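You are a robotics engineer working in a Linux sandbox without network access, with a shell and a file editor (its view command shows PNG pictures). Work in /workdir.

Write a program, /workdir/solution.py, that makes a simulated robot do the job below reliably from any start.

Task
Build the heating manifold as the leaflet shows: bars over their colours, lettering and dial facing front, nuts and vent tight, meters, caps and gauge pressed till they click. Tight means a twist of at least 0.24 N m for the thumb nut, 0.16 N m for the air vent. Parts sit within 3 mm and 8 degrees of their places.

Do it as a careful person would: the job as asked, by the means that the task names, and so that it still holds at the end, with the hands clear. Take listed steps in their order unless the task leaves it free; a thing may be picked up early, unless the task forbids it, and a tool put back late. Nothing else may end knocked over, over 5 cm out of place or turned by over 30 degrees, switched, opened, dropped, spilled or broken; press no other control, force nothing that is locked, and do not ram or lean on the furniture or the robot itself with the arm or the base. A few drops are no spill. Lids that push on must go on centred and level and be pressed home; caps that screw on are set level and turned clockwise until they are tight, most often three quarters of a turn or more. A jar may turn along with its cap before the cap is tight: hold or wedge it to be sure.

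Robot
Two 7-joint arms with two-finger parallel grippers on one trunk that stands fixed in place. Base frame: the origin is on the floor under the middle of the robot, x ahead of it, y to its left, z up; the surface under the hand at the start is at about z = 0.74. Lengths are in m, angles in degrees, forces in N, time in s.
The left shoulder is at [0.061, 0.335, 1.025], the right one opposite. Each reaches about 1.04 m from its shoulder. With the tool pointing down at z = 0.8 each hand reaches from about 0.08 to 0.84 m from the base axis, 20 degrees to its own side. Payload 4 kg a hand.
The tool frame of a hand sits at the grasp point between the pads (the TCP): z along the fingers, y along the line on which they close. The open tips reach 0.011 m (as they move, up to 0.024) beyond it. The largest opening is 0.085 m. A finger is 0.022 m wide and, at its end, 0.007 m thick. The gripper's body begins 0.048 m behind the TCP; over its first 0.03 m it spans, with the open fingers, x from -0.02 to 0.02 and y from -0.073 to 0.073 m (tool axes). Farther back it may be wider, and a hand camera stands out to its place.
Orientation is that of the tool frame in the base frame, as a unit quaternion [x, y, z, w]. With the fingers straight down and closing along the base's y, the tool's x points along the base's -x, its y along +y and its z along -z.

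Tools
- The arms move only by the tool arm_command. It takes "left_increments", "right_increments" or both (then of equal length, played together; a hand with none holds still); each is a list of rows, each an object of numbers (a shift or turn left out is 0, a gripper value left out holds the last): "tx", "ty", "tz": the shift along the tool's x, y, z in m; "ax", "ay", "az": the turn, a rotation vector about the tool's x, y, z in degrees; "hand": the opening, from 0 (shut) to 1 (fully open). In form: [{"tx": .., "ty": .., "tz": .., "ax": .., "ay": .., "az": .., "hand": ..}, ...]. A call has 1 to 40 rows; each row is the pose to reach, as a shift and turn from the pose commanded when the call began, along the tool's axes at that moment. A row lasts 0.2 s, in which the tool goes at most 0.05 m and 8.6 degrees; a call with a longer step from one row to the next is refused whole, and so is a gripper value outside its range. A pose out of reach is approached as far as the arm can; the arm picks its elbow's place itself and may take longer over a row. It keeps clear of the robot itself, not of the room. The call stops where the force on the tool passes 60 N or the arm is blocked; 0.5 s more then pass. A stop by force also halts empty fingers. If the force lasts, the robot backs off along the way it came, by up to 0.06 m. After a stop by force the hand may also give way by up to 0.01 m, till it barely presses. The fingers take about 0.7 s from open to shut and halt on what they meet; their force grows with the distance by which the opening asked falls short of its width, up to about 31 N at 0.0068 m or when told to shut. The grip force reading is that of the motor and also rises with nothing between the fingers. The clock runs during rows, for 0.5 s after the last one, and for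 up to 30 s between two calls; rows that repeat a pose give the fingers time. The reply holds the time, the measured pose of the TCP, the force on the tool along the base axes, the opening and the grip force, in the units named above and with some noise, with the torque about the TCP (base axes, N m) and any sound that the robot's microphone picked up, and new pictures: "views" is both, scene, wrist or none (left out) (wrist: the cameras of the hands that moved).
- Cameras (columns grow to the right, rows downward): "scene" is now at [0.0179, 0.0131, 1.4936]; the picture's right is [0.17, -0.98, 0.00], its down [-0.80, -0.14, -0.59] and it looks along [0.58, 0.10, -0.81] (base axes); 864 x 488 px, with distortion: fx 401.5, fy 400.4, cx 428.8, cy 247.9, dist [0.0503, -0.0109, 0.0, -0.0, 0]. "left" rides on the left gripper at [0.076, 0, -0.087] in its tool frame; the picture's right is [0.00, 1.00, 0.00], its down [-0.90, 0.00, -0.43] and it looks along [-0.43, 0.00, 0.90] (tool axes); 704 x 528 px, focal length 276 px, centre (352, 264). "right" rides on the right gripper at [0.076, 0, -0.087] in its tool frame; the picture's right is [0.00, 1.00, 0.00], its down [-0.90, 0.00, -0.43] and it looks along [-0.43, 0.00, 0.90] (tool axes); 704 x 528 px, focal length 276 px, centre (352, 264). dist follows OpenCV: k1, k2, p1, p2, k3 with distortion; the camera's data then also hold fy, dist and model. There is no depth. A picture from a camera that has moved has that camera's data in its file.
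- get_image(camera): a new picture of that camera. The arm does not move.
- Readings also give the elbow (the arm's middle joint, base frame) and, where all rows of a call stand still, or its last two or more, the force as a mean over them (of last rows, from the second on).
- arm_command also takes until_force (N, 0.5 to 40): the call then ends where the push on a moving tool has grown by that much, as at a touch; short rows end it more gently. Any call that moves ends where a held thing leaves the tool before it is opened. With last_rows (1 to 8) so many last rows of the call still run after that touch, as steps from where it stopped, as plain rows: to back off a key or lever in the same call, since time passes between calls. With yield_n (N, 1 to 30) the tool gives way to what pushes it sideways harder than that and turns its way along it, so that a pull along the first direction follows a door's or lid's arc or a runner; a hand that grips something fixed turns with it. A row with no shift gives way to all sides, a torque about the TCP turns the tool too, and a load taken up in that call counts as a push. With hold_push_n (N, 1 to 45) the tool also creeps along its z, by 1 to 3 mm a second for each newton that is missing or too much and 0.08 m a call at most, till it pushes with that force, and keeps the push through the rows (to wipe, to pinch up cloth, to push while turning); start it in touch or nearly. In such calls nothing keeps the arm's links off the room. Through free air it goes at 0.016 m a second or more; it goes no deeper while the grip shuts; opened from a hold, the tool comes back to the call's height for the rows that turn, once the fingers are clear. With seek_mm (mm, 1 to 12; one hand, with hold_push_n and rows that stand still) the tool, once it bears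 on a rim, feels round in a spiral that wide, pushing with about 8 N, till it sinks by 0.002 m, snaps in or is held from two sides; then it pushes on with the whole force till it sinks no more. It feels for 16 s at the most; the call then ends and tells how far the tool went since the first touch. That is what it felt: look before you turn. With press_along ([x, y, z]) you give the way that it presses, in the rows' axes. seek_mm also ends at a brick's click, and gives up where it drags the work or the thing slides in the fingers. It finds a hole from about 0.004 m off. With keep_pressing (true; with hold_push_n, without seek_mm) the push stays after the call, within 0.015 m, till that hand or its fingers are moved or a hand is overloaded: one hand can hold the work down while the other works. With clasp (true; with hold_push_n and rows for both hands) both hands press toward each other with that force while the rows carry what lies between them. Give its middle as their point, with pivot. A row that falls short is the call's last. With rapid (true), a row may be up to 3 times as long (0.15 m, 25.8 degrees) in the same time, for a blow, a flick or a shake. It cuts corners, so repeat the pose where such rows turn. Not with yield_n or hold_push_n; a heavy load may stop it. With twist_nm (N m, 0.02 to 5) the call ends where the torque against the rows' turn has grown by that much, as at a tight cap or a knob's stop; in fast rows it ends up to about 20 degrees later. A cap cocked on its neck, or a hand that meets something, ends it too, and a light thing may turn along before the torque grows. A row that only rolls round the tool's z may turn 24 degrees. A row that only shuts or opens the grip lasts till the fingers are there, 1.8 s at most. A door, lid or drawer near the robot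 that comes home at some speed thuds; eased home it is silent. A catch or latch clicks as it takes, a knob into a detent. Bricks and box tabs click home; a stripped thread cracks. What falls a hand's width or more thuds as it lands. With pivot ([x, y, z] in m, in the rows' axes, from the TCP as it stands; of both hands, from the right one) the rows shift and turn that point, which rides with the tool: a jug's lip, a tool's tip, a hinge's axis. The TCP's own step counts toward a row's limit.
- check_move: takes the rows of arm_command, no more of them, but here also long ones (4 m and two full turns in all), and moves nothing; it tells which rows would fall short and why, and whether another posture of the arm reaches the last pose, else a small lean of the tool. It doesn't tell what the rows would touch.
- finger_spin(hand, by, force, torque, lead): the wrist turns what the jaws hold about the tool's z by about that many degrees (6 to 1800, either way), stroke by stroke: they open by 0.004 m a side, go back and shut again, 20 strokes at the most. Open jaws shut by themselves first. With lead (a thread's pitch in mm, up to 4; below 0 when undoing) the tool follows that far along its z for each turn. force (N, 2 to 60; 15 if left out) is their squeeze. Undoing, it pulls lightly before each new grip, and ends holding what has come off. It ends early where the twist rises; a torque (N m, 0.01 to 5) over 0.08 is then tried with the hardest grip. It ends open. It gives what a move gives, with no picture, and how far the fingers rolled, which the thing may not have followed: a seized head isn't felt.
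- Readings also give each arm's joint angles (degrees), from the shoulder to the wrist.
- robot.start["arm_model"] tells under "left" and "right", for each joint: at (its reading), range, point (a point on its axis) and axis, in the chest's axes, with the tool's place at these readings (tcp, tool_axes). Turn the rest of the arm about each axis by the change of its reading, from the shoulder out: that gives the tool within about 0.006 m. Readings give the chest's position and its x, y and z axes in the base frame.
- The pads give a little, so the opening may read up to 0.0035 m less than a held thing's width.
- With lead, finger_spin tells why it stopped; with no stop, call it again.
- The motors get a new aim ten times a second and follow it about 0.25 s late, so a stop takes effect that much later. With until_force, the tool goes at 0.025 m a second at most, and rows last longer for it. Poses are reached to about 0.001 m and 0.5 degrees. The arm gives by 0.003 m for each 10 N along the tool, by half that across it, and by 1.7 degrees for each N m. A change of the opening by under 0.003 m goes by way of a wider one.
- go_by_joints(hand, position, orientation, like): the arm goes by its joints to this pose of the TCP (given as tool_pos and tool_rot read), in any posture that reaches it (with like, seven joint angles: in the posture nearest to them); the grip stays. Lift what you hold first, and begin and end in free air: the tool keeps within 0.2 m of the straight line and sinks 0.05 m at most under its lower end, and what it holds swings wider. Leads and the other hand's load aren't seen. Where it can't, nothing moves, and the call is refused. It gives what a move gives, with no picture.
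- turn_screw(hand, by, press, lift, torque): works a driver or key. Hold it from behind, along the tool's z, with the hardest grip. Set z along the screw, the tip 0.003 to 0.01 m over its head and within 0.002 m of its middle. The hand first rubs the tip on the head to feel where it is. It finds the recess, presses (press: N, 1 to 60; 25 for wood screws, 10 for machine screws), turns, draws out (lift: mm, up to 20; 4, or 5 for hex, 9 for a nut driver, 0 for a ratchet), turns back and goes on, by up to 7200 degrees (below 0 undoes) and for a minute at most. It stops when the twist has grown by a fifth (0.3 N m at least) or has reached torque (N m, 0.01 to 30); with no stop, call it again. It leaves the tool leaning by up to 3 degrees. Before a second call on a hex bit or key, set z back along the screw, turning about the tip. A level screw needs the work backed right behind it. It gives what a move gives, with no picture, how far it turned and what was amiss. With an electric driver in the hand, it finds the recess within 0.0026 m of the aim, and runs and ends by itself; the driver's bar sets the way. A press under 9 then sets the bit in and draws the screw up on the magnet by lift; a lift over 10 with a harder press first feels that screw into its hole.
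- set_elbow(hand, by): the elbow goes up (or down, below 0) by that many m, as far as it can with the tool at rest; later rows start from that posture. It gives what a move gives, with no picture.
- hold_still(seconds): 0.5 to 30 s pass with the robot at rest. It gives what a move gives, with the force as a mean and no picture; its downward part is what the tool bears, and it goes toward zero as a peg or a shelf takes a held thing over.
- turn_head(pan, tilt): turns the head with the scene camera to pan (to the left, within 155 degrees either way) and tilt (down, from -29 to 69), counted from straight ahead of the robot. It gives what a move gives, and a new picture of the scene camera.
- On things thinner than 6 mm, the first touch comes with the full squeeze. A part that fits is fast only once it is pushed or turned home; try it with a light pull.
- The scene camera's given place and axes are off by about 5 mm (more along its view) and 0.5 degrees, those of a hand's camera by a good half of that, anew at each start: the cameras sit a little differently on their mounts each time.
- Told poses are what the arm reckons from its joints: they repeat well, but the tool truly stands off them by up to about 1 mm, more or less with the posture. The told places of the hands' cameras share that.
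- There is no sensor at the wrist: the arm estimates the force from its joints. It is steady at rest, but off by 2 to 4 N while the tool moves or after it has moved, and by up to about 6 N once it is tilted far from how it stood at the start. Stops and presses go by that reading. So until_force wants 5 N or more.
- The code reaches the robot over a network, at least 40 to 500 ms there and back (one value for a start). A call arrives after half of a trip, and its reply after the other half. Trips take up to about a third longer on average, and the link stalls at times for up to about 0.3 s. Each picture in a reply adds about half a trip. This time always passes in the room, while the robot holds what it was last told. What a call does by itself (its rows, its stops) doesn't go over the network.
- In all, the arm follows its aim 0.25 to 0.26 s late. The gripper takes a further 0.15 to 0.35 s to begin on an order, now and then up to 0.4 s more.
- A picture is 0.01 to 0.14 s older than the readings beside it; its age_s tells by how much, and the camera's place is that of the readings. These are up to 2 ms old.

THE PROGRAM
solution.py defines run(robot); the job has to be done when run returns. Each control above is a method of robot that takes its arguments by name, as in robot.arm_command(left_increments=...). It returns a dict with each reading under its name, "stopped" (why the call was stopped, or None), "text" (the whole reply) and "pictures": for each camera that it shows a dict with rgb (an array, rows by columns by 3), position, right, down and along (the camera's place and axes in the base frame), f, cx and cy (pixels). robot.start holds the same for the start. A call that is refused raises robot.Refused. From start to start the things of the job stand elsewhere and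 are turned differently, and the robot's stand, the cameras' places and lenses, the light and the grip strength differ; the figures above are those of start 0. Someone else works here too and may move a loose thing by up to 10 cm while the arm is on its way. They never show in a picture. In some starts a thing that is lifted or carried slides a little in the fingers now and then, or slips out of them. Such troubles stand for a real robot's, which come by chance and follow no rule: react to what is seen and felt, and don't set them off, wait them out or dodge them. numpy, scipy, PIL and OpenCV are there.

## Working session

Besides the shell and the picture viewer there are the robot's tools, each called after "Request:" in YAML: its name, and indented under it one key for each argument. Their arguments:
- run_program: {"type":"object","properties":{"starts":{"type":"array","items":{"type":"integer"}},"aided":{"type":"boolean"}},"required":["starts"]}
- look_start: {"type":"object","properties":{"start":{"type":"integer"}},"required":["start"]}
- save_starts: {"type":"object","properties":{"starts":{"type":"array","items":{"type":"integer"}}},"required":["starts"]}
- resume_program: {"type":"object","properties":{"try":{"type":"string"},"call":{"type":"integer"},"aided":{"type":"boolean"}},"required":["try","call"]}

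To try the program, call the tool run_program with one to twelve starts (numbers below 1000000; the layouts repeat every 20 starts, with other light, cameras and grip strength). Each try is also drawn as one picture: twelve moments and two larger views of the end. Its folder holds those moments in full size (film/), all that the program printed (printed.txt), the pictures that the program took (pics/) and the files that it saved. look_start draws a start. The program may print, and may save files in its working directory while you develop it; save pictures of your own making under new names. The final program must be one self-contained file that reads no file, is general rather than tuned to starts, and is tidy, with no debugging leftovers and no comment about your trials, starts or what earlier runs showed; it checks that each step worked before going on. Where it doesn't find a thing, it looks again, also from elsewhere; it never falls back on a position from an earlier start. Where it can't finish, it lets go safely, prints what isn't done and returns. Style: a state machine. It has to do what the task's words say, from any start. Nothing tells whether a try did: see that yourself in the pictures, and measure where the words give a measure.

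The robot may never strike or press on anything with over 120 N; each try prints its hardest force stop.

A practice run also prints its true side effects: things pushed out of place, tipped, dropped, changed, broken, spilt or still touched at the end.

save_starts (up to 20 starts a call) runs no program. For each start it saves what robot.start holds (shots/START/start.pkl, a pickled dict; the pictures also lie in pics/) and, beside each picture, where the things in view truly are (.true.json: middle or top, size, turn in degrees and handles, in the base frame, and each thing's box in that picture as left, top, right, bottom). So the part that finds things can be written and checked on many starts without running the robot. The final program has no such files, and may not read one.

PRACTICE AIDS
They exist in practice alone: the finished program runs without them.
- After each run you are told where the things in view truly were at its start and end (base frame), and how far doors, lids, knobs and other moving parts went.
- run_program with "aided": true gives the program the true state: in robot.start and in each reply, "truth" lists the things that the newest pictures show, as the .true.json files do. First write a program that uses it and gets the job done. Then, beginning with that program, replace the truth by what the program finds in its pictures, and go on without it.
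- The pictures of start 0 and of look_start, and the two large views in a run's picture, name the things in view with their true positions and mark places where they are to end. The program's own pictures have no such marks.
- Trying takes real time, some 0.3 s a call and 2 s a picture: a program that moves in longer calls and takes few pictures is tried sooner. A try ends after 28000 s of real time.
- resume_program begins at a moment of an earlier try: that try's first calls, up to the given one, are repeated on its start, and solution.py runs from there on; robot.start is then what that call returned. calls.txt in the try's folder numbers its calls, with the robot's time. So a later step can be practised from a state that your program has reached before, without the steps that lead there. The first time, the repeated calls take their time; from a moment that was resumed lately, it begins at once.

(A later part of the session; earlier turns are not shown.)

```bash
cd /workdir; cat src/a_geom.py src/b_parts.py src/e_arm.py
```

```text
import contextlib
import copy
import itertools
from dataclasses import dataclass, field, replace
from functools import lru_cache

import cv2
import numpy as np
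from scipy.spatial.transform import Rotation

# ----------------------------------------------------------------------------
# Poses. Lengths are in mm and angles in degrees; a pose is a 4 x 4 matrix.
# ----------------------------------------------------------------------------

inv = np.linalg.inv
norm = np.linalg.norm


def pose(x=0.0, y=0.0, z=0.0, yaw=0.0, pitch=0.0, roll=0.0):
    a, b, c = np.radians([yaw, pitch, roll])
    ca, sa, cb, sb, cc, sc = np.cos(a), np.sin(a), np.cos(b), np.sin(b), np.cos(c), np.sin(c)
    return np.array([[ca * cb, ca * sb * sc - sa * cc, ca * sb * cc + sa * sc, x],
                     [sa * cb, sa * sb * sc + ca * cc, sa * sb * cc - ca * sc, y],
                     [-sb, cb * sc, cb * cc, z],
                     [0.0, 0.0, 0.0, 1.0]])


def frame(matrix, position):
    result = np.eye(4)
    result[:3, :3] = matrix
    result[:3, 3] = position
    return result


def carry(place, points):
    return np.asarray(points, float) @ place[:3, :3].T + place[:3, 3]


def raised(place, height):
    return pose(z=height) @ place


def tool_pose(x, y, z, yaw, lean=0.0, roll=0.0):
    """Fingers down; at yaw 0 the hand camera is on the robot's side, and a lean points the fingers away from it."""
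    return pose(x, y, z, yaw, -lean, roll) @ pose(pitch=180)


def wrap(angle):
    return (angle + 180.0) % 360.0 - 180.0


def heading(vector):
    return np.degrees(np.arctan2(vector[1], vector[0]))


def yaw_of(place):
    return heading(place[:2, 1]) - 90.0


def tilt_of(place):
    return np.degrees(np.arccos(np.clip(place[2, 2], -1.0, 1.0)))


def alike(a, b, distance, angle):
    step = inv(a) @ b
    return norm(step[:3, 3]) < distance and np.trace(step) > 2 + 2 * np.cos(np.radians(angle))


def apart(a, b):
    """Level distance between two poses."""
    return norm(a[:2, 3] - b[:2, 3])


# ----------------------------------------------------------------------------
# Shapes: unions of convex prisms, for edge matching, hiding and clearance.
# ----------------------------------------------------------------------------

def circle(radius, x=0.0, y=0.0, sides=24, first=0.0):
    angles = np.radians(first + np.arange(sides) * 360.0 / sides)
    return np.c_[x + radius * np.cos(angles), y + radius * np.sin(angles)]


def hexagon(across, x=0.0, y=0.0, first=0.0):
    return circle(across / np.sqrt(3.0), x, y, 6, first)


def rectangle(length, width, x=0.0, y=0.0):
    return np.array([[-1, -1], [1, -1], [1, 1], [-1, 1]]) * [length / 2, width / 2] + [x, y]


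ALONG_X = frame([[0, 0, 1], [1, 0, 0], [0, 1, 0]], 0)   # outline in (y, z), drawn along x
ALONG_Y = frame([[1, 0, 0], [0, 0, -1], [0, 1, 0]], 0)  # outline in (x, z), drawn along -y


class Prism:
    """An outline drawn from `low` to `high`, with further outlines `on` its top and `under` it."""

    def __init__(self, outline, low, high, on=(), under=(), place=np.eye(4), step=2.5):
        outline = cv2.convexHull(np.float32(outline))[:, 0].astype(float)
        count = len(outline)
        sides = np.roll(outline, -1, 0) - outline
        normals = np.c_[sides[:, 1], -sides[:, 0], np.zeros(count)] / norm(sides, axis=1)[:, None]
        offsets = np.r_[(normals[:, :2] * outline).sum(1), high, -low]
        self.normals = np.r_[normals, [[0, 0, 1], [0, 0, -1]]] @ place[:3, :3].T
        self.offsets = offsets + self.normals @ place[:3, 3]
        self.corners = carry(place, [(*p, z) for p in outline for z in (low, high)])
        top, bottom = count, count + 1
        lines = []
        for i, (a, b) in enumerate(zip(outline, np.roll(outline, -1, 0))):
            lines += [((*a, high), (*b, high), i, top, True), ((*a, low), (*b, low), i, bottom, True),
                      ((*a, low), (*a, high), i, (i - 1) % count, count <= 6)]
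        for marks, z, face in ((on, high, top), (under, low, bottom)):
            lines += [((*a, z), (*b, z), face, face, True) for mark in marks for a, b in zip(mark, np.roll(mark, -1, 0))]
        points, tangents, faces, creases = [], [], [], []
        for a, b, one, other, crease in lines:
            run = np.subtract(b, a)
            pieces = max(1, round(norm(run) / step))
            points.append(a + run * ((np.arange(pieces) + 0.5) / pieces)[:, None])
            tangents += [run / norm(run)] * pieces
            faces += [(one, other)] * pieces
            creases += [crease] * pieces
        self.points = carry(place, np.vstack(points))
        self.tangents = np.array(tangents) @ place[:3, :3].T
        self.faces, self.creases = np.array(faces), np.array(creases)

    def moved(self, place):
        other = copy.copy(self)
        other.normals = self.normals @ place[:3, :3].T
        other.offsets = self.offsets + other.normals @ place[:3, 3]
        other.corners, other.points = carry(place, self.corners), carry(place, self.points)
        other.tangents = self.tangents @ place[:3, :3].T
        return other


class Shape:
    """`drawn` prisms give edges to match; `plain` ones only hide things and take up room."""

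    def __init__(self, drawn, plain=()):
        self.drawn, self.plain = list(drawn), list(plain)
        self.prisms = prisms = self.drawn + self.plain
        self.normals = np.vstack([p.normals for p in prisms])
        self.offsets = np.concatenate([p.offsets for p in prisms])
        self.firsts = np.cumsum([0] + [len(p.offsets) for p in prisms[:-1]])
        self.corners = np.vstack([p.corners for p in prisms])
        self.skin = np.vstack([self.corners] + [p.points for p in prisms])
        self.radius = norm(self.corners, axis=1).max()
        self.middle = pose(*(self.corners.min(0) + self.corners.max(0)) / 2)
        if self.drawn:
            self.points, self.tangents, self.faces, self.creases = map(np.concatenate, zip(
                *((p.points, p.tangents, p.faces + first, p.creases) for p, first in zip(self.drawn, self.firsts))))

    def moved(self, place):
        return Shape([p.moved(place) for p in self.drawn], [p.moved(place) for p in self.plain])

    def __add__(self, other):
        return Shape(self.drawn + other.drawn, self.plain + other.plain)

    def facing(self, eyes, which=slice(None)):
        """Which edge points lie on a contour, or on a crease that is turned toward each eye."""
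        front = eyes @ self.normals.T > self.offsets
        one, other = front[..., self.faces[which, 0]], front[..., self.faces[which, 1]]
        return (one ^ other) | (one & other & self.creases[which])

    def edges(self, eye):
        """Points and directions of the edges that show from `eye`."""
        shown = self.facing(eye)
        points, tangents = self.points[shown], self.tangents[shown]
        free = self.entry(eye, points, -0.15) == 1
        return points[free], tangents[free]

    def entry(self, eye, points, margin):
        """The share of the way from `eye` to each point at which the shape, grown by `margin`, is met; else 1."""
        slope = (points - eye) @ self.normals.T
        slope[slope == 0] = 1e-9
        share = (self.offsets + margin - self.normals @ eye) / slope
        enter = np.maximum.reduceat(np.where(slope < 0, share, 0.0), self.firsts, 1)
        leave = np.minimum.reduceat(np.where(slope > 0, share, 1.0), self.firsts, 1)
        return np.where(np.maximum(enter, 0.0) < np.minimum(leave, 1.0), enter, 1.0).min(1)

    def gap(self, points):
        """A lower bound of each point's distance from the shape; below 0 inside."""
        return np.maximum.reduceat(points @ self.normals.T - self.offsets, self.firsts, 1).min(1)


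# ----------------------------------------------------------------------------
# The gripper and its grips
# ----------------------------------------------------------------------------

FULL_OPENING = 85
INSET = 4.0              # a part is pinched this far from the finger tips
ALL_ROUND, ACROSS = range(0, 360, 15), (0, 180)
LEANS = (0, 10, -10, 20, -20, 30, -30)


def gripper_tip(width):
    """How far the finger tips reach beyond the TCP at this opening."""
    return np.sqrt(57.15 ** 2 - (width / 2 - 5.4) ** 2) - 32.9


@lru_cache(maxsize=None)
def gripper_shape(width, whole=True):
    """The fingers and the palm; the whole of it includes the wrist and the camera."""
    tip, y = gripper_tip(width), width / 2
    prisms = [Prism(rectangle(40, 80), -100, -47, step=12)]
    if whole:
        prisms += [Prism(circle(42, sides=8), -360, -97, step=30), Prism(rectangle(36, 32, 82), -120, -81, step=12),
                   Prism(rectangle(70, 110, 45), -220, -128, step=30)]
    for side in (1, -1):
        for half, outline in ((11, [(y, tip), (y + 7, tip), (y + 7, tip - 38), (y, tip - 38)]),
                              (8, [(y + 7, tip - 6), (y + 13, tip - 6), (y + 13, tip - 42), (y + 7, tip - 42)]),
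                              (14, [(y, tip - 37), (y + 14, tip - 38), (y + 31, tip - 45), (69, tip - 100), (y, -70)]),
                              (19.5, [(y + 1, tip - 44), (y + 12, tip - 44), (22, -85), (6, -85)])):
            prisms.append(Prism(np.array(outline) * [side, 1], -half, half, place=ALONG_X, step=8))
    return Shape([], prisms)


@dataclass(eq=False)
class Grip:
    place: np.ndarray       # the tool in the part's frame
    width: float            # of the part between the fingers
    opening: int            # of the fingers on their way in and out
    cost: float

    def pinch(self):
        """The middle between the pads' ends, in the tool's frame."""
        return pose(z=gripper_tip(self.width) - INSET)


def grips(width, tip, yaws=ALL_ROUND, leans=LEANS, offsets=(0,), best_lean=0, slack=13):
    """Grips at offsets along a part's x, with the finger tips `tip` above its underside."""
    result = []
    for x, yaw, lean in itertools.product(offsets, yaws, leans):
        slant = np.radians(abs(lean))
        pinch = tool_pose(x, 0, tip + 11 * np.sin(slant) + INSET * np.cos(slant), yaw, lean)
        result.append(Grip(pinch @ pose(z=INSET - gripper_tip(width)), width, round(width + slack),
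                           0.06 * (abs(lean) - best_lean) ** 2 + abs(x - offsets[0])))
    return result


# ----------------------------------------------------------------------------
# The kit and its surroundings. A thing's origin is the middle of its underside.
# ----------------------------------------------------------------------------

BENCH_Z = 740.0
ROW_Y = 45.0             # the bars lie this far before and behind the bracket's middle
STUD_X = 125.0
PORT_X = (-78.0, -28.0, 22.0, 76.0)
CRADLE_Z = 42.0          # the bars' underside above the bench
STAND_Z = 28.0           # the same on their stand
RACK_Z = 5.0             # floor of the rack's holes
RACK_HOLES = [(x, y) for y in (32, -32) for x in (-90, -30, 30, 90)]


@dataclass(eq=False)
class Kind:
    """A sort of thing, in one of the ways in which it can rest."""
    name: str
    shape: Shape
    paint: list                     # colours, each with points that show it
    repeat: int = 0                 # it looks the same after this turn; 0 for a round thing
    grips: list = ()
    signs: list = ()                # the faces that tell its sides apart
    part: "Kind" = None             # the same thing upright
    righting: "Way" = None          # how to turn it toward that
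    rest: np.ndarray = field(default_factory=pose)  # the pose of the upright thing in this kind's frame
    twin: tuple = None              # the kind and the pose that give the same outline the other way round

    def __post_init__(self):
        self.part = self.part or self


@dataclass(eq=False)
class Sign:
    """A face at z = 0 of `place`, and how light its middle is beside its rim or, with no rim, beside the bench."""
    place: np.ndarray
    rim: float
    least: float = -np.inf
    most: float = np.inf


@dataclass(eq=False)
class Way:
    """Held by one of `grips` and let go at `release` from a spot, a part comes to rest there as `result`."""
    grips: list
    release: np.ndarray
    result: Kind


def dots(xs, ys, zs):
    return np.array(list(itertools.product(xs, ys, zs)), float)


def hoops(radius, *heights):
    return np.array([(x, y, z) for z in heights for x, y in circle(radius, sides=8)])


def bracket_kind():
    stripes = [rectangle(220.3, 40.3, 0, side * ROW_Y) for side in (1, -1)]
    prisms = [Prism(rectangle(298.5, 162.8), 2.5, 12, stripes, step=4)]
    for x in (STUD_X, -STUD_X):
        prisms += [Prism(circle(3.8, x, sides=12), 67.5, 97.7), Prism(hexagon(13.8, x, first=30), 12, 67.5)]
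        for y in (ROW_Y, -ROW_Y):
            outlines = [rectangle(45.8, 28, y, 26)]
            post = np.array([(16.5, 12), (22.9, 12), (22.9, 60), (19.9, 60), (16.5, 50)])
            outlines += [post * [side, 1] + [y, 0] for side in (1, -1)]
            prisms += [Prism(outline, x - 8.9, x + 8.9, place=ALONG_X, step=4) for outline in outlines]
    along = np.linspace(-106, 106, 8)
    around = np.r_[dots(along, (-88, 88), [6]), dots((-157, 157), (-75, 75), (0, 6))]
    paint = [("blue", dots(along, (29, 61), [12])), ("red", dots(along, (-29, -61), [12])),
             ("grey", np.r_[dots(along, (-20, 20), [12]), dots((-144, -115, 115, 144), (-76, -45, 45, 76), [12])]),
             ("bench", around)]
    return Kind("bracket", Shape(prisms), paint, 360)


def bar_kind(colour):
    prisms = [Prism(rectangle(272, 31.2), 0, 30.8, step=5)]
    for x, (outer, inner) in zip(PORT_X, [(12.9, 9.25)] * 3 + [(11.25, 6.8)]):
        prisms.append(Prism(circle(outer, x), 30.8, 43.3, [circle(inner, x)]))
    for side in (1, -1):
        prisms.append(Prism(circle(20, 0, 15.8, 16), *sorted((side * 136, side * 145.4)), place=ALONG_X, step=6))
    prisms += [Prism(circle(8.2, x, sides=8), -20, 0) for x in PORT_X[:3]]
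    shape = Shape(prisms, [Prism(rectangle(312, 26), 3, 28, step=8)])
    paint = [(colour, dots((-130, -115, -100, -53, -3, 49, 100, 115, 130), (-11, 11), (6, 26))),
             ("brass", np.r_[dots((-145, 145), (-9, 9), [20]), dots(PORT_X[:3], (-11, 11), [41])])]
    return Kind(colour + " bar", shape, paint, 360, grips(32, 8, ACROSS))


def leaflet_kind():
    """The leaflet, from the middle of its foot, with the boxes and the walls that it stands among."""
    board = Prism([(0, 0), (150, 260), (150, 0)], -212, 212, place=ALONG_Y, step=12)
    room = [Prism(rectangle(200, 1400, 180), 0, 62, step=200), Prism(rectangle(100, 1400, 210), 0, 900, step=200),
            Prism(rectangle(1400, 100, -400, 675), 0, 900, step=200)]
    across = np.linspace(-205, 205, 20)
    paint = [("grey", dots([3], across, [5])), ("bench", dots([-7], across, [0])),
             ("grey", dots([3], (-207, -200, -190, 190, 200, 207), [5])), ("bench", dots((4, 14, 24), (-222, 222), [0]))]
    return Kind("leaflet", Shape([board], room), paint)


def rack_kind():
    shape = Shape([Prism(rectangle(240, 110), 0, 17, [circle(9.5, *hole) for hole in RACK_HOLES[4:7]], step=4)])
< truncated lines 341-366 >
...(30, 390, 60)))
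CAP = Kind("cap", Shape([Prism(circle(16.8), 0, 36.5, under=[circle(13.1)])]),
           [("blue", hoops(13, 5, 20, 34))], 0, grips(33.6, 16),
           [Sign(pose(pitch=180), 14.5, most=0.78), Sign(pose(z=37), 14.5, least=0.78)])
COLLAR = Kind("collar", Shape([Prism(circle(16.8), 0, 24, [circle(13.1)], [circle(13.1)])]),
              [("red", hoops(15, 6, 14, 22))], 0, grips(33.6, 8))
METER = Kind("meter", Shape([Prism(circle(8.55, sides=16), 0, 12), Prism(hexagon(22), 12, 22, step=1.5),
                             Prism(circle(8, sides=16), 22, 60)]),
             [("glass", hoops(5, 36, 46, 56)), ("brass", hoops(9, 17))], 60, grips(16, 23.5))
VENT = Kind("air vent", Shape([Prism(circle(6.3, sides=12), 0, 12), Prism(circle(14), 21, 55),
                               Prism(circle(3.6, sides=12), 55, 63.5)], [Prism(circle(10, sides=12), 12, 21)]),
            [("brass", hoops(11, 25, 38, 51))], 0, grips(31, 31))
GAUGE = Kind("gauge", Shape([Prism(circle(6.3, sides=12), 0, 12), Prism(circle(8, sides=12), 12, 26),
                             Prism(circle(22.8, 0, 48), -11, 11, place=ALONG_Y)]),
             [("black", dots((-13, 0, 13), (-7, 7), (36, 48, 60))), ("brass", hoops(4, 3, 20))], 360, grips(22, 38, ACROSS),
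             [Sign(pose(0, -11, 48, roll=90), 0, least=0.95), Sign(pose(0, 11, 48, roll=-90), 0, most=0.95)])
SCATTERED = (STRAP, NUT, INSERT, CAP, COLLAR)
RACKED = [(kind, pose(*hole, RACK_Z, 30 * (kind is METER)))
          for kind, hole in zip((METER, METER, METER, GAUGE, VENT), RACK_HOLES[:4] + RACK_HOLES[7:])]


def fallen(kind, name, rest, repeat, plain_grips, righting=None):
    """The kind as it is when its upright frame lies at `rest`."""
    paint = [(colour, carry(rest, points)) for colour, points in kind.paint]
    signs = [replace(sign, place=rest @ sign.place) for sign in kind.signs]
    return Kind(f"{kind.name} {name}", kind.shape.moved(rest), paint, repeat, plain_grips, signs, kind, righting, rest)


def turning_grips(width, tip, turn=90, offsets=(0,)):
    """Grips that lean toward -x, so that a part can be turned by this angle with that side going up."""
    leans = [lean for lean in (0, 15, 30, 45, 60) if turn - lean <= 65]
    return [grip for yaw, side in ((0, 1), (180, -1))
            for grip in grips(width, tip, [yaw], side * np.array(leans), offsets, best_lean=turn / 2)]


def lying(kind, width, axis, waist, tilt=90, spin=0, name="on its side"):
    """A part whose top has tipped toward -x; `axis` is the height of the point `waist` above its foot."""
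    rest = pose(z=axis, pitch=-tilt) @ pose(z=-waist, yaw=spin)
    tip, length = max(2.0, axis - 12), kind.shape.corners[:, 2].max()
    across = grips(width, tip, ACROSS) + grips(width, tip, ACROSS, offsets=(6, -6), slack=7)
    aslant = [replace(grip, cost=grip.cost + 20) for grip in grips(width, tip, (25, 155, 205, 335), slack=20)]
    along = grips(length, tip, (90, 270), offsets=[waist - length / 2], best_lean=-10) if abs(tilt - 90) < 10 else []
    return fallen(kind, name, rest, 360, across + aslant + along, Way(turning_grips(width, tip, tilt), inv(rest), kind))


def upturned(side, width, axis, waist, tip, tilt=180):
    """A part on its head. It is righted by way of its `side`."""
    rest, level = pose(z=axis, pitch=-tilt) @ pose(z=-waist), tilt == 180
    return fallen(side.part, "upside down", rest, 0 if level else 360, grips(width, tip, ALL_ROUND if level else ACROSS),
                  Way(turning_grips(width, tip, tilt - 90), side.rest @ inv(rest), side))


LYING_CAP, LYING_NUT, LYING_INSERT = lying(CAP, 33.6, 16.8, 20), lying(NUT, 31, 15.5, 12), lying(INSERT, 21.5, 10, 18)
UPTURNED_CAP = upturned(LYING_CAP, 33.6, 17, 20, 9)
DIAL_UP = lying(GAUGE, 45.5, 11, 48, spin=90, name="on its back")
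DIAL_DOWN = lying(GAUGE, 45.5, 11, 48, spin=-90, name="on its face")
DIAL_RIGHT = lying(GAUGE, 22, 22.8, 48, 69.5, name="on its rim")
DIAL_LEFT = lying(GAUGE, 22, 22.8, 48, 69.5, 180, "on its other rim")
SIDEWAYS_STRAP = fallen(
    STRAP, "on its side", pose(0, -10.7, 10, roll=-90), 360, grips(10, 6, ACROSS, offsets=(0, 30, -30)),
    Way(grips(10, 12, ACROSS, [0], (0, 30, -30), slack=7), pose(0, 10, 0, roll=54) @ pose(0, 10.7), STRAP))
SIDEWAYS_STRAP.paint[0] = "grey", SIDEWAYS_STRAP.paint[0][1] * [1, 1, 0] + [0, 0, 19]   # its faces mirror the bench
UPTURNED_STRAP = fallen(STRAP, "upside down", pose(z=15.7, pitch=180), 180, STRAP.grips,
                        Way(turning_grips(20, 1.5, 110, [-48]), pose(-44, 0, 65.5, pitch=110) @ pose(z=-5), STRAP))
LYING_CAP.twin, GAUGE.twin = (LYING_CAP, pose(3.5, yaw=180)), (GAUGE, pose(yaw=180))
for one, other in ((CAP, UPTURNED_CAP), (STRAP, UPTURNED_STRAP), (DIAL_UP, DIAL_DOWN), (DIAL_RIGHT, DIAL_LEFT)):
    one.twin, other.twin = (other, pose()), (one, pose())
FALLEN = [
    LYING_CAP, UPTURNED_CAP, lying(COLLAR, 33.6, 16.8, 14), lying(METER, 16, 9.7, 38, 94), lying(VENT, 31, 15, 38),
    LYING_NUT, upturned(LYING_NUT, 31, 5.7, 12, 2), lying(NUT, 31, 14.6, 12, 41, name="askew"),
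    LYING_INSERT, upturned(LYING_INSERT, 21.5, 10.7, 18, 2, 144), DIAL_UP, DIAL_DOWN, DIAL_RIGHT, DIAL_LEFT,
    SIDEWAYS_STRAP, UPTURNED_STRAP,
]


# ----------------------------------------------------------------------------
# The arms
# ----------------------------------------------------------------------------

MOUNT = pose(76.3, 0, -86.5, pitch=-25.5) @ pose(yaw=90)   # the hand camera in the tool frame, as told
FARTHEST, NEAREST = 722.0, 270.0                           # of the wrist from the shoulder


class Setback(Exception):
    """A step did not go as planned."""


def course(stops, speed):
    """Rows of x, y, z, yaw, lean and roll from the first stop through the others, easing in and out of each leg."""
    rows = [stops[0]]
    for stop in stops[1:]:
        here = rows[-1]
        count = max(norm((stop - here)[:3]) / speed, norm((stop - here)[3:]) / 7.0)
        if count > 0.02:
            paces = np.ones(int(np.ceil(count + 0.8)))
            paces[[0, -1]] = 0.6
            rows += [here + share * (stop - here) for share in np.cumsum(paces) / paces.sum()]
    return np.array(rows)


def thinned(poses):
    """The way from the first pose on, with further poses wherever a step is too long for one row."""
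    result = []
    for last, tool in zip(poses, poses[1:]):
        turn, shift = Rotation.from_matrix(last[:3, :3].T @ tool[:3, :3]).as_rotvec(), (tool - last)[:3, 3]
        count = int(max(np.degrees(norm(turn)) / 8.0, norm(shift) / 47.0)) + 1
        result += [frame(last[:3, :3] @ Rotation.from_rotvec(turn * share).as_matrix(), last[:3, 3] + shift * share)
                   for share in np.arange(1, count + 1) / count]
    return result or poses


def expect_free(reply):
    if reply["stopped"]:
        raise Setback(reply["stopped"])


class Arm:
    def __init__(self, robot, side):
        self.robot, self.side = robot, side
        self.sign = 1 if side == "left" else -1
        model = robot.start["arm_model"][side]
        chest = frame(np.array(robot.start["chest axes"]).T, 1000 * np.array(robot.start["chest position"]))
        self.shoulder, elbow, wrist, tcp = carry(chest, 1000 * np.array([*model["point"][1::2], model["tcp"]]))
        self.upper, self.fore, self.hand = norm(elbow - self.shoulder), norm(wrist - elbow), norm(tcp - wrist)
        self.mount, self.bench_tint = MOUNT, None
        self.datum = np.zeros(3)    # the told position less the one that agrees with BENCH_Z
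        self.calibrated = self.parked = self.clicked = False
        self.read(robot.start)

    def read(self, reply):
        self.reply = reply
        rotation = Rotation.from_quat(reply[self.side + "_tool_rot"])
        self.tool = frame(rotation.as_matrix(), 1000 * np.array(reply[self.side + "_tool_pos"]) - self.datum)
        self.width = 1000 * reply[self.side + "_gripper_width"]
        self.joints = reply[self.side + "_joint angles"]
        self.clicked |= "snap" in str(reply.get("heard"))
        return reply

    def call(self, control, **arguments):
        self.parked = False
        try:
            return self.read(getattr(self.robot, control)(**arguments))
        except self.robot.Refused as refusal:
            raise Setback(f"{control} was refused: {refusal}")

    def view(self):
        """The hand camera's picture of the last reply."""
        picture = self.reply["pictures"][self.side]
        tool = frame((camera_place(picture) @ inv(MOUNT))[:3, :3], self.tool[:3, 3])
        view = View(picture, tool @ self.mount, [(gripper_shape(round(self.width), False), tool)], self.bench_tint)
        self.bench_tint = view.bench_tint
        return view

    # -- reach

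    def wrist(self, tool):
        return tool[:3, 3] - self.hand * tool[:3, 2] - self.shoulder

    def winding(self, tool):
        """The hand's yaw from the arm's plane, 0 to 360; the last joint's stop lies at 0."""
        return (yaw_of(tool) - heading(self.wrist(tool))) % 360

    def wrist_angles(self, tool):
        """The last three joint angles at a pose, with the elbow on top."""
        wrist, upper, fore = self.wrist(tool), self.upper, self.fore
        reach = np.clip(norm(wrist), NEAREST / 2, FARTHEST)
        bend = np.degrees(np.arccos((reach ** 2 - upper ** 2 - fore ** 2) / (2 * upper * fore)))
        lift = np.degrees(np.arccos(wrist[2] / norm(wrist))
                          - np.arccos((reach ** 2 + upper ** 2 - fore ** 2) / (2 * reach * upper)))
        hand = pose(yaw=heading(wrist), pitch=lift + bend).T @ tool
        return heading(hand[:2, 2]), tilt_of(hand), heading([hand[2, 0], -hand[2, 1]])

    def within_reach(self, tool, about=None):
        """The pose tilted about a point (the TCP) just enough to be reached, and that tilt."""
        about = tool[:3, 3] if about is None else about
        outward = pose(*about, heading(about - self.shoulder))
        tilted, tilt = tool, 0.0
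        while norm(self.wrist(tilted)) > FARTHEST and tilt < 50:
            tilt += 0.25
            tilted = outward @ pose(pitch=-tilt) @ inv(outward) @ tool
        return tilted, tilt

    def coordinates(self, tool=None):
        """x, y, z, yaw, lean and roll of a pose or of the hand, with the yaw counted so as not to cross the stop."""
        winding = 180 - self.sign * self.joints[6] if tool is None else self.winding(tool)
        tool = self.tool if tool is None else tool
        yaw, pitch, roll = Rotation.from_matrix((tool @ pose(pitch=180))[:3, :3]).as_euler("ZYX", degrees=True)
        near = heading(self.wrist(tool)) + winding
        return np.array([*tool[:3, 3], near + wrap(yaw - near), -pitch, roll])

    # -- motion

    def follow(self, poses, opening=None, **options):
        """Go through the poses, one row each."""
        while poses:
            rows = []
            for tool in poses[:40]:
                step = inv(self.tool) @ tool
                turn = Rotation.from_matrix(step[:3, :3]).as_rotvec(degrees=True)
                if norm(turn) > 160:
                    break
                rows.append(dict(zip(("tx", "ty", "tz", "ax", "ay", "az"), map(float, [*step[:3, 3] / 1000, *turn]))))
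                if opening is not None:
                    rows[-1]["hand"] = float(min(opening / FULL_OPENING, 1))
            poses = poses[len(rows):]
            extras = {key: value for key, value in options.items() if key != "views" or not poses}
            if self.call("arm_command", **{self.side + "_increments": rows}, **extras)["stopped"]:
                break
        return self.reply

    def travel(self, target, clearance, cruise, depth, **options):
        """Go to the target, or above it, keeping the TCP over the height that `clearance` asks of each pose.

        The hand turns and crosses nearly upright, no deeper in than x = `depth`, and no lower than `cruise`;
        where that is None, as low as may be. A turn makes the elbow sag, so a long one is taken in legs.
        """
        def needed(stop):
            return clearance(self.within_reach(tool_pose(*stop[:2], max(stop[2], BENCH_Z + 150), *stop[3:]))[0])

        here, there = self.coordinates(), self.coordinates(target)
        there[2] = max(there[2], needed(there))
        corners = [np.r_[min(depth, stop[0]), stop[1:4], np.clip(stop[4:], -15, 15)] for stop in (here, there)]
        if norm((there - here)[:2]) < 50 and abs(wrap(there[3] - here[3])) < 20:
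            corners, cruise, there[3] = [], 0.0, here[3] + wrap(there[3] - here[3])
        way = course([here, *corners, there], 38)
        between = [0.0, *map(needed, (way[1:] + way[:-1]) / 2), 0.0]
        lows = np.max([list(map(needed, way)), between[1:], between[:-1]], 0)
        if cruise is None:
            lows[0], lows[-1], way[:, 2] = max(lows[0], here[2]), there[2], min(here[2], there[2])
        else:
            lows[1:-1] = np.maximum(lows[1:-1], cruise)
        rows = np.arange(len(way))
        way[:, 2] = np.maximum(way[:, 2], (lows - 24 * np.maximum(abs(rows[:, None] - rows) - 0.5, 0)).max(1))
        stops = [*course([here, way[0]], 38)[1:], *way[1:], *course([way[-1], there], 38)[1:]]
        poses = [self.within_reach(tool_pose(*stop))[0] for stop in stops] or [self.tool]
        while poses:
            leg = list(itertools.takewhile(lambda tool: alike(poses[0], tool, np.inf, 62), poses))
            poses = poses[len(leg):]
            self.raise_elbow()
            expect_free(self.follow(thinned([self.tool] + leg), **({} if poses else options)))
        if not alike(self.tool, leg[-1], 9, 3):
            raise Setback(f"the {self.side} arm fell short of its goal")

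    def line(self, target, speed, about=None, **options):
        """Straight to the target, tilted about a point if it is out of reach."""
        here, there = self.coordinates(), self.coordinates(self.within_reach(target, about)[0])
        there[3] = here[3] + wrap(there[3] - here[3])
        poses = [tool_pose(*stop) for stop in course([here, there], speed)]
        return self.follow(poses[1:] or poses, **options)

    def grip(self, opening, **options):
        return self.follow([self.tool], opening, **options)

    def raise_elbow(self):
        """Keep the elbow above the line from shoulder to wrist, away from walls."""
        if abs(self.joints[2]) > 25:
            self.call("set_elbow", hand=self.side, by=0.3)

    def twisted(self):
        """Whether the upper arm is turned so far about itself that the elbow would swing wide."""
        return abs(self.joints[2]) > 60

    def untwist(self):
        """With the upper arm upright, the first joint takes over the third one's turn."""
        with contextlib.suppress(Setback):
            self.call("go_by_joints", hand=self.side, position=self.reply[self.side + "_tool_pos"],
                      orientation=self.reply[self.side + "_tool_rot"],
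                      like=[self.joints[0] - self.joints[2], 0, 0, *self.joints[3:]])
```

```bash
cd /workdir; sed -n 118,160p src/b_parts.py; cat src/f_plan.py
```

```text
        for y in (ROW_Y, -ROW_Y):
            outlines = [rectangle(45.8, 28, y, 26)]
            post = np.array([(16.5, 12), (22.9, 12), (22.9, 60), (19.9, 60), (16.5, 50)])
            outlines += [post * [side, 1] + [y, 0] for side in (1, -1)]
            prisms += [Prism(outline, x - 8.9, x + 8.9, place=ALONG_X, step=4) for outline in outlines]
    along = np.linspace(-106, 106, 8)
    around = np.r_[dots(along, (-88, 88), [6]), dots((-157, 157), (-75, 75), (0, 6))]
    paint = [("blue", dots(along, (29, 61), [12])), ("red", dots(along, (-29, -61), [12])),
             ("grey", np.r_[dots(along, (-20, 20), [12]), dots((-144, -115, 115, 144), (-76, -45, 45, 76), [12])]),
             ("bench", around)]
    return Kind("bracket", Shape(prisms), paint, 360)


def bar_kind(colour):
    prisms = [Prism(rectangle(272, 31.2), 0, 30.8, step=5)]
    for x, (outer, inner) in zip(PORT_X, [(12.9, 9.25)] * 3 + [(11.25, 6.8)]):
        prisms.append(Prism(circle(outer, x), 30.8, 43.3, [circle(inner, x)]))
    for side in (1, -1):
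        prisms.append(Prism(circle(20, 0, 15.8, 16), *sorted((side * 136, side * 145.4)), place=ALONG_X, step=6))
    prisms += [Prism(circle(8.2, x, sides=8), -20, 0) for x in PORT_X[:3]]
    shape = Shape(prisms, [Prism(rectangle(312, 26), 3, 28, step=8)])
    paint = [(colour, dots((-130, -115, -100, -53, -3, 49, 100, 115, 130), (-11, 11), (6, 26))),
             ("brass", np.r_[dots((-145, 145), (-9, 9), [20]), dots(PORT_X[:3], (-11, 11), [41])])]
    return Kind(colour + " bar", shape, paint, 360, grips(32, 8, ACROSS))


def leaflet_kind():
    """The leaflet, from the middle of its foot, with the boxes and the walls that it stands among."""
    board = Prism([(0, 0), (150, 260), (150, 0)], -212, 212, place=ALONG_Y, step=12)
    room = [Prism(rectangle(200, 1400, 180), 0, 62, step=200), Prism(rectangle(100, 1400, 210), 0, 900, step=200),
            Prism(rectangle(1400, 100, -400, 675), 0, 900, step=200)]
    across = np.linspace(-205, 205, 20)
    paint = [("grey", dots([3], across, [5])), ("bench", dots([-7], across, [0])),
             ("grey", dots([3], (-207, -200, -190, 190, 200, 207), [5])), ("bench", dots((4, 14, 24), (-222, 222), [0]))]
    return Kind("leaflet", Shape([board], room), paint)


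def rack_kind():
    shape = Shape([Prism(rectangle(240, 110), 0, 17, [circle(9.5, *hole) for hole in RACK_HOLES[4:7]], step=4)])
    top = dots((-113, -60, 0, 60, 113), (-48, -10, 10, 48), [17])
    around = np.r_[dots((-130, 130), (-40, 0, 40), [8]), dots((-100, -50, 0, 50), (-65, 70), [8])]
    return Kind("rack", shape, [("wood", top), ("bench", around)], 180)

# ----------------------------------------------------------------------------
# The leaflet's steps, and choosing an arm and a grip for each move
# ----------------------------------------------------------------------------

@dataclass(eq=False)
class Job:
    name: str
    kind: Kind
    base: "Job"             # whose part carries this one; None for the bracket
    seat: np.ndarray        # in the frame of that part
    entry: float            # it may first touch this far above its seat
    short: float = 4.5      # and it is on once it is this near
    clicks: bool = False
    twist: float = 0.0      # N m that it has to resist once it is screwed tight
    thread: float = 0.0     # it rests this far above its seat before it is screwed down
    thing: Thing = None     # the part, once it is set on
    turning: bool = False   # it has been turned onto its thread
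    fast: bool = False      # it has clicked, is tight or needs neither
    sure: bool = False      # it has been seen or felt there since
    done: bool = False


def leaflet_jobs():
    red = Job("red bar", RED_BAR, None, pose(0, -ROW_Y, CRADLE_Z), 22)
    blue = Job("blue bar", BLUE_BAR, None, pose(0, ROW_Y, CRADLE_Z), 22)
    studs, ports = list(enumerate((-STUD_X, STUD_X), 1)), list(enumerate(PORT_X[:3], 1))
    return [red, blue,
            *(Job(f"strap {n}", STRAP, None, pose(x, 0, 66, 90), 27, 2.0) for n, x in studs),
            *(Job(f"thumb nut {n}", NUT, None, pose(x, 0, 81.7), 17, twist=0.24, thread=7.5) for n, x in studs),
            *(Job(f"insert {n}", INSERT, blue, pose(x, 0, 31, 30), 13) for n, x in ports),
            *(Job(f"cap {n}", CAP, blue, pose(x, 0, 30), 32, clicks=True) for n, x in ports),
            Job("air vent", VENT, blue, pose(PORT_X[3], 0, 32), 13, twist=0.16, thread=4.9),
            *(Job(f"meter {n}", METER, red, pose(x, 0, 32, 30), 13, clicks=True) for n, x in ports),
            *(Job(f"collar {n}", COLLAR, red, pose(x, 0, 30), 62) for n, x in ports),
            Job("gauge", GAUGE, red, pose(PORT_X[3], 0, 32), 13, clicks=True)]


@dataclass(eq=False)
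class Plan:
    arm: Arm
    thing: Thing
    grip: Grip
    goal: np.ndarray        # the thing's pose as it is let go
    result: Thing = None    # what then stands on the bench or in stock; None on the manifold
    swing: int = 0          # how far the hand can turn it to either side
    rough: bool = False     # any hold will do


def same_poses(kind, place):
    """The poses at which a kind is as it is at this one."""
    return [place @ pose(yaw=yaw) for yaw in range(0, 360, kind.repeat or 15)]


def squeezed(held, grip):
    """The pose in the tool's frame that a part takes as the fingers centre and square it."""
    pinch = (grip.place @ grip.pinch())[:3, 3]
    turn = Rotation.align_vectors([[0, 1, 0]], [held[:3, :3] @ grip.place[:3, 1]])[0].as_matrix() @ held[:3, :3]
    return frame(turn, carry(held, pinch) * [1, 0, 1] - turn @ pinch)


def makeshift_grips(thing):
    """Pinches from any side and on any end of a thing, wherever it is not much wider just beside the pads."""
    skin, middle, result = carry(thing.place, thing.kind.shape.skin), thing.middle(), []
    start = pose(*middle[:2], max(skin[:, 2].min() + 2, middle[2] - 8), yaw_of(thing.place))
    for grip, x, z, roll in itertools.product(grips(0, 0, leans=(0, 12, -12, 27, -27)), (0, 8, -8, 16, -16, 24, -24),
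                                              (0, 7), (0, 12, -12)):
        pinch = start @ pose(z=z, yaw=yaw_of(grip.place)) @ pose(x, yaw=-yaw_of(grip.place)) @ grip.place @ grip.pinch()
        pinch = pinch @ pose(roll=roll)
        points = carry(inv(pinch), skin)
        between, near = (points[(abs(points[:, 0]) < 9 + more) & (points[:, 2] < INSET + more), 1] for more in (-1, 3))
        if len(between) > 3 and max(9, np.ptp(near) - 7) < (width := np.ptp(between)) < 70:
            tool = pinch @ pose(0, between.min() + width / 2, INSET - gripper_tip(width))
            cost = grip.cost / 2 + abs(x) + z + abs(roll) + width / 2 + 2 * (np.ptp(near) - width)
            result.append(Grip(inv(thing.place) @ tool, width, round(width + 10), cost))
    return result


def reach_in(kind, grip):
    """How far the hand has to back out of a grip to be clear of the part."""
    points = carry(inv(grip.place), kind.shape.skin)
    return gripper_tip(grip.width) - points[abs(points[:, 0]) < 20, 2].min() + 5


def posture_cost(arm, tool, rise, most_tilt):
    """How awkward a pose is for an arm that must also reach `rise` higher; infinite if it cannot."""
    wrist = arm.wrist(tool)
    across = max(0.0, -arm.sign * tool[1, 3], -arm.sign * (wrist + arm.shoulder)[1])
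    ahead = (wrist + arm.shoulder)[0] - across / 2
    if across > 270 or ahead < 100 or not NEAREST < norm(wrist) < FARTHEST + 6 * most_tilt:
        return np.inf
    twist, nod, spin = arm.wrist_angles(tool)
    tilt = arm.within_reach(raised(tool, rise))[1] / most_tilt
    if tilt > 1 or abs(twist) > 100 or not 20 <= nod <= 112 or abs(spin) > 145 or not 35 <= arm.winding(tool) <= 325:
        return np.inf
    return 20 * tilt + 80 * tilt ** 2 + (spin / 60) ** 2 + (twist / 40) ** 2 + (across / 100) ** 2


class Planner:
    """Weighs the ways to take one thing and to set it down. Tool poses that have failed count against a way."""

    def __init__(self, bench, arms, thing, failed):
        self.bench, self.arms, self.thing, self.failed = bench, arms, thing, failed
        self.known = {}

    def crowding(self, grip, tool):
        hand = gripper_shape(grip.opening)
        if carry(tool, hand.corners)[:, 2].min() < BENCH_Z + 1:
            return np.inf
        gaps = self.bench.gaps(hand, tool, self.thing)
        return np.inf if gaps.min() < 1 else 0.5 * (np.maximum(9 - gaps, 0) ** 2).sum()

    def cost(self, arm, grip, place, rise, most_tilt):
        tool = place @ grip.place
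        key = (arm, grip.opening, rise, most_tilt, np.int32(np.rint(tool * 50)).tobytes())
            cost = posture_cost(arm, tool, rise, most_tilt)
            if cost < np.inf:
                failures = sum(other is arm and alike(tool, where, 25, 25) for other, where in self.failed)
                cost += self.crowding(grip, tool) + (60 * failures if failures < 2 else np.inf)
            self.known[key] = cost

    def best(self, grips, goals, rise, most_tilt=8):
        """The best plan among the grips and the goals, each a pose and what results there; or None."""
        least, best = np.inf, None
        for grip, arm in itertools.product(sorted(grips, key=lambda grip: grip.cost), self.arms):
            if grip.cost >= least:
                break
            first = grip.cost + self.cost(arm, grip, self.thing.place, 15, most_tilt)
            for goal, result in goals:
                if first < least and (total := first + self.cost(arm, grip, goal, rise, 3.5)) < least:
                    least, best = total, Plan(arm, self.thing, grip, goal, result)
        return best

    def to_seat(self, seat, rise):
        kind = self.thing.kind
        return self.best(kind.grips, [(goal, None) for goal in same_poses(kind, seat)], rise)

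    def fetch_bar(self, seat, rise):
        """A move for a bar that has been dropped. It need not be met squarely, since the fingers square it.

        One that is on its side is held by its top and bottom, and let go on a stand so far turned that it drops upright.
        """
        bench, kind, place = self.bench, self.thing.kind, self.thing.place
        if tilt_of(place) < 55:
            return self.best([replace(grip, opening=55) for grip in kind.grips], [(seat, None)], rise, 8 + tilt_of(place))
        side, holders = np.sign(place[2, 1]), [thing.holder for thing in bench.things]
        turned = pose(z=15.4, roll=-90 * side) @ pose(z=-15.4)
        sideways = [replace(grip, place=turned @ grip.place) for grip in grips(31, 19, ACROSS, [0], [-3], slack=20)]
        beds = [seat] + [raised(stand.place, STAND_Z) @ pose(yaw=yaw) for stand in bench.located()
                         if stand.kind is STAND and stand not in holders for yaw in ACROSS]
        tipped = pose(0, -6 * side, 21.4, roll=32 * side) @ pose(z=-15.4)
        return self.best(sideways, [(bed @ tipped, Thing(kind, bed).perched()) for bed in beds], 15, 20)

    def righting_cost(self, kind, place):
        """How awkward it is to right a part on the spot."""
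        goals = [pose(*place[:3, 3], yaw) @ kind.righting.release for yaw in range(0, 360, 30)]
        return min(grip.cost + self.cost(arm, grip, place, 15, 8) + min(self.cost(arm, grip, goal, 15, 3.5) for goal in goals)
                   for grip in kind.righting.grips for arm in self.arms)

    def to_bench(self, way):
        """A move to a free spot, if possible such that the next one can be made from there."""
        thing = self.thing
        spots = [spot for spot in self.bench.free_spots(thing)
                 if way.result is not thing.kind or norm(spot - thing.place[:3, 3]) > 30]
        for handy, choice in itertools.product((True, False), (spots[:3], spots[3:])):
            results = [Thing(way.result, pose(*spot, yaw)) for spot in choice for yaw in range(0, 360, 30)]
            if handy and way.result.righting:
                results = [result for result in results if self.righting_cost(way.result, result.place) < 60]
            plan = self.best(way.grips, [(result.place @ way.release, result) for result in results], 15)
            if plan:
                return plan
        return None

    def next_move(self, seat, rise):
        """Straight to the seat if that can be done, else turned upright or brought to a better spot."""
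        thing, kind = self.thing, self.thing.kind
        if kind in BARS:
            return self.fetch_bar(seat, rise) if thing.holder is thing else self.to_seat(seat, rise)
        if kind.righting:
            thing.place = min(same_poses(kind, thing.place), key=lambda place: self.righting_cost(kind, place))
        plan = self.to_bench(kind.righting) if kind.righting else self.to_seat(seat, rise)
        cramped = plan and kind.righting and self.crowding(plan.grip, thing.place @ plan.grip.place) > 8 and all(
            norm(spot - thing.place[:3, 3]) > 25 for spot in self.bench.free_spots(thing))
        if not plan or cramped or thing.holder is thing:
            return self.aside() or plan or self.aside(makeshift=True) or self.to_drag()
        return plan

    def aside(self, makeshift=False):
        """A move to a free spot, the same way up."""
        thing = self.thing
        plan = self.to_bench(Way(makeshift_grips(thing) if makeshift else thing.kind.grips, pose(), thing.kind))
        return plan and replace(plan, rough=makeshift or thing.holder is thing)

    def to_drag(self):
        """For a thing that leaves no room for a grip: the shut fingers press on its top and draw it into the open."""
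        kind, place = self.thing.kind, self.thing.place
        goal = self.bench.way_out(self.thing, place[2, 3] + 5, 35) @ place
        touches = grips(0, kind.shape.corners[:, 2].max(), leans=(0, 15, -15), slack=0) if apart(goal, place) > 5 else []
        middle = pose(*kind.paint[0][1].mean(0)[:2])
        return self.best([replace(grip, place=middle @ grip.place) for grip in touches], [(goal, self.thing)], 15)

    def in_place(self):
        """A grip on the thing where it sits."""
        return self.best(self.thing.kind.grips, [(self.thing.place, None)], 0)

    def to_turn(self):
        """The grip on a round thing that allows the longest strokes about its axis."""
        plans, spot = [], self.thing.place[:3, 3]
        for arm, grip in itertools.product(self.arms, self.thing.kind.grips):
            if abs(wrap(yaw_of(grip.place) - 180)) < 1:
                grip, place = replace(grip, opening=round(grip.width + 9)), pose(*spot, heading(spot - arm.shoulder))
                costs = np.cumsum([sum(self.cost(arm, grip, place @ pose(yaw=side * yaw), 0, 2.5) for side in (1, -1))
                                   for yaw in range(0, 76, 15)])
                steps = np.isfinite(costs).sum() - 1
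                if steps >= 2:
                    plans.append((grip.cost + costs[steps] / steps / 4 - 10 * steps, Plan(arm, self.thing, grip, place, swing=15 * steps)))
        return min(plans, key=lambda entry: entry[0], default=(0, None))[1]
```

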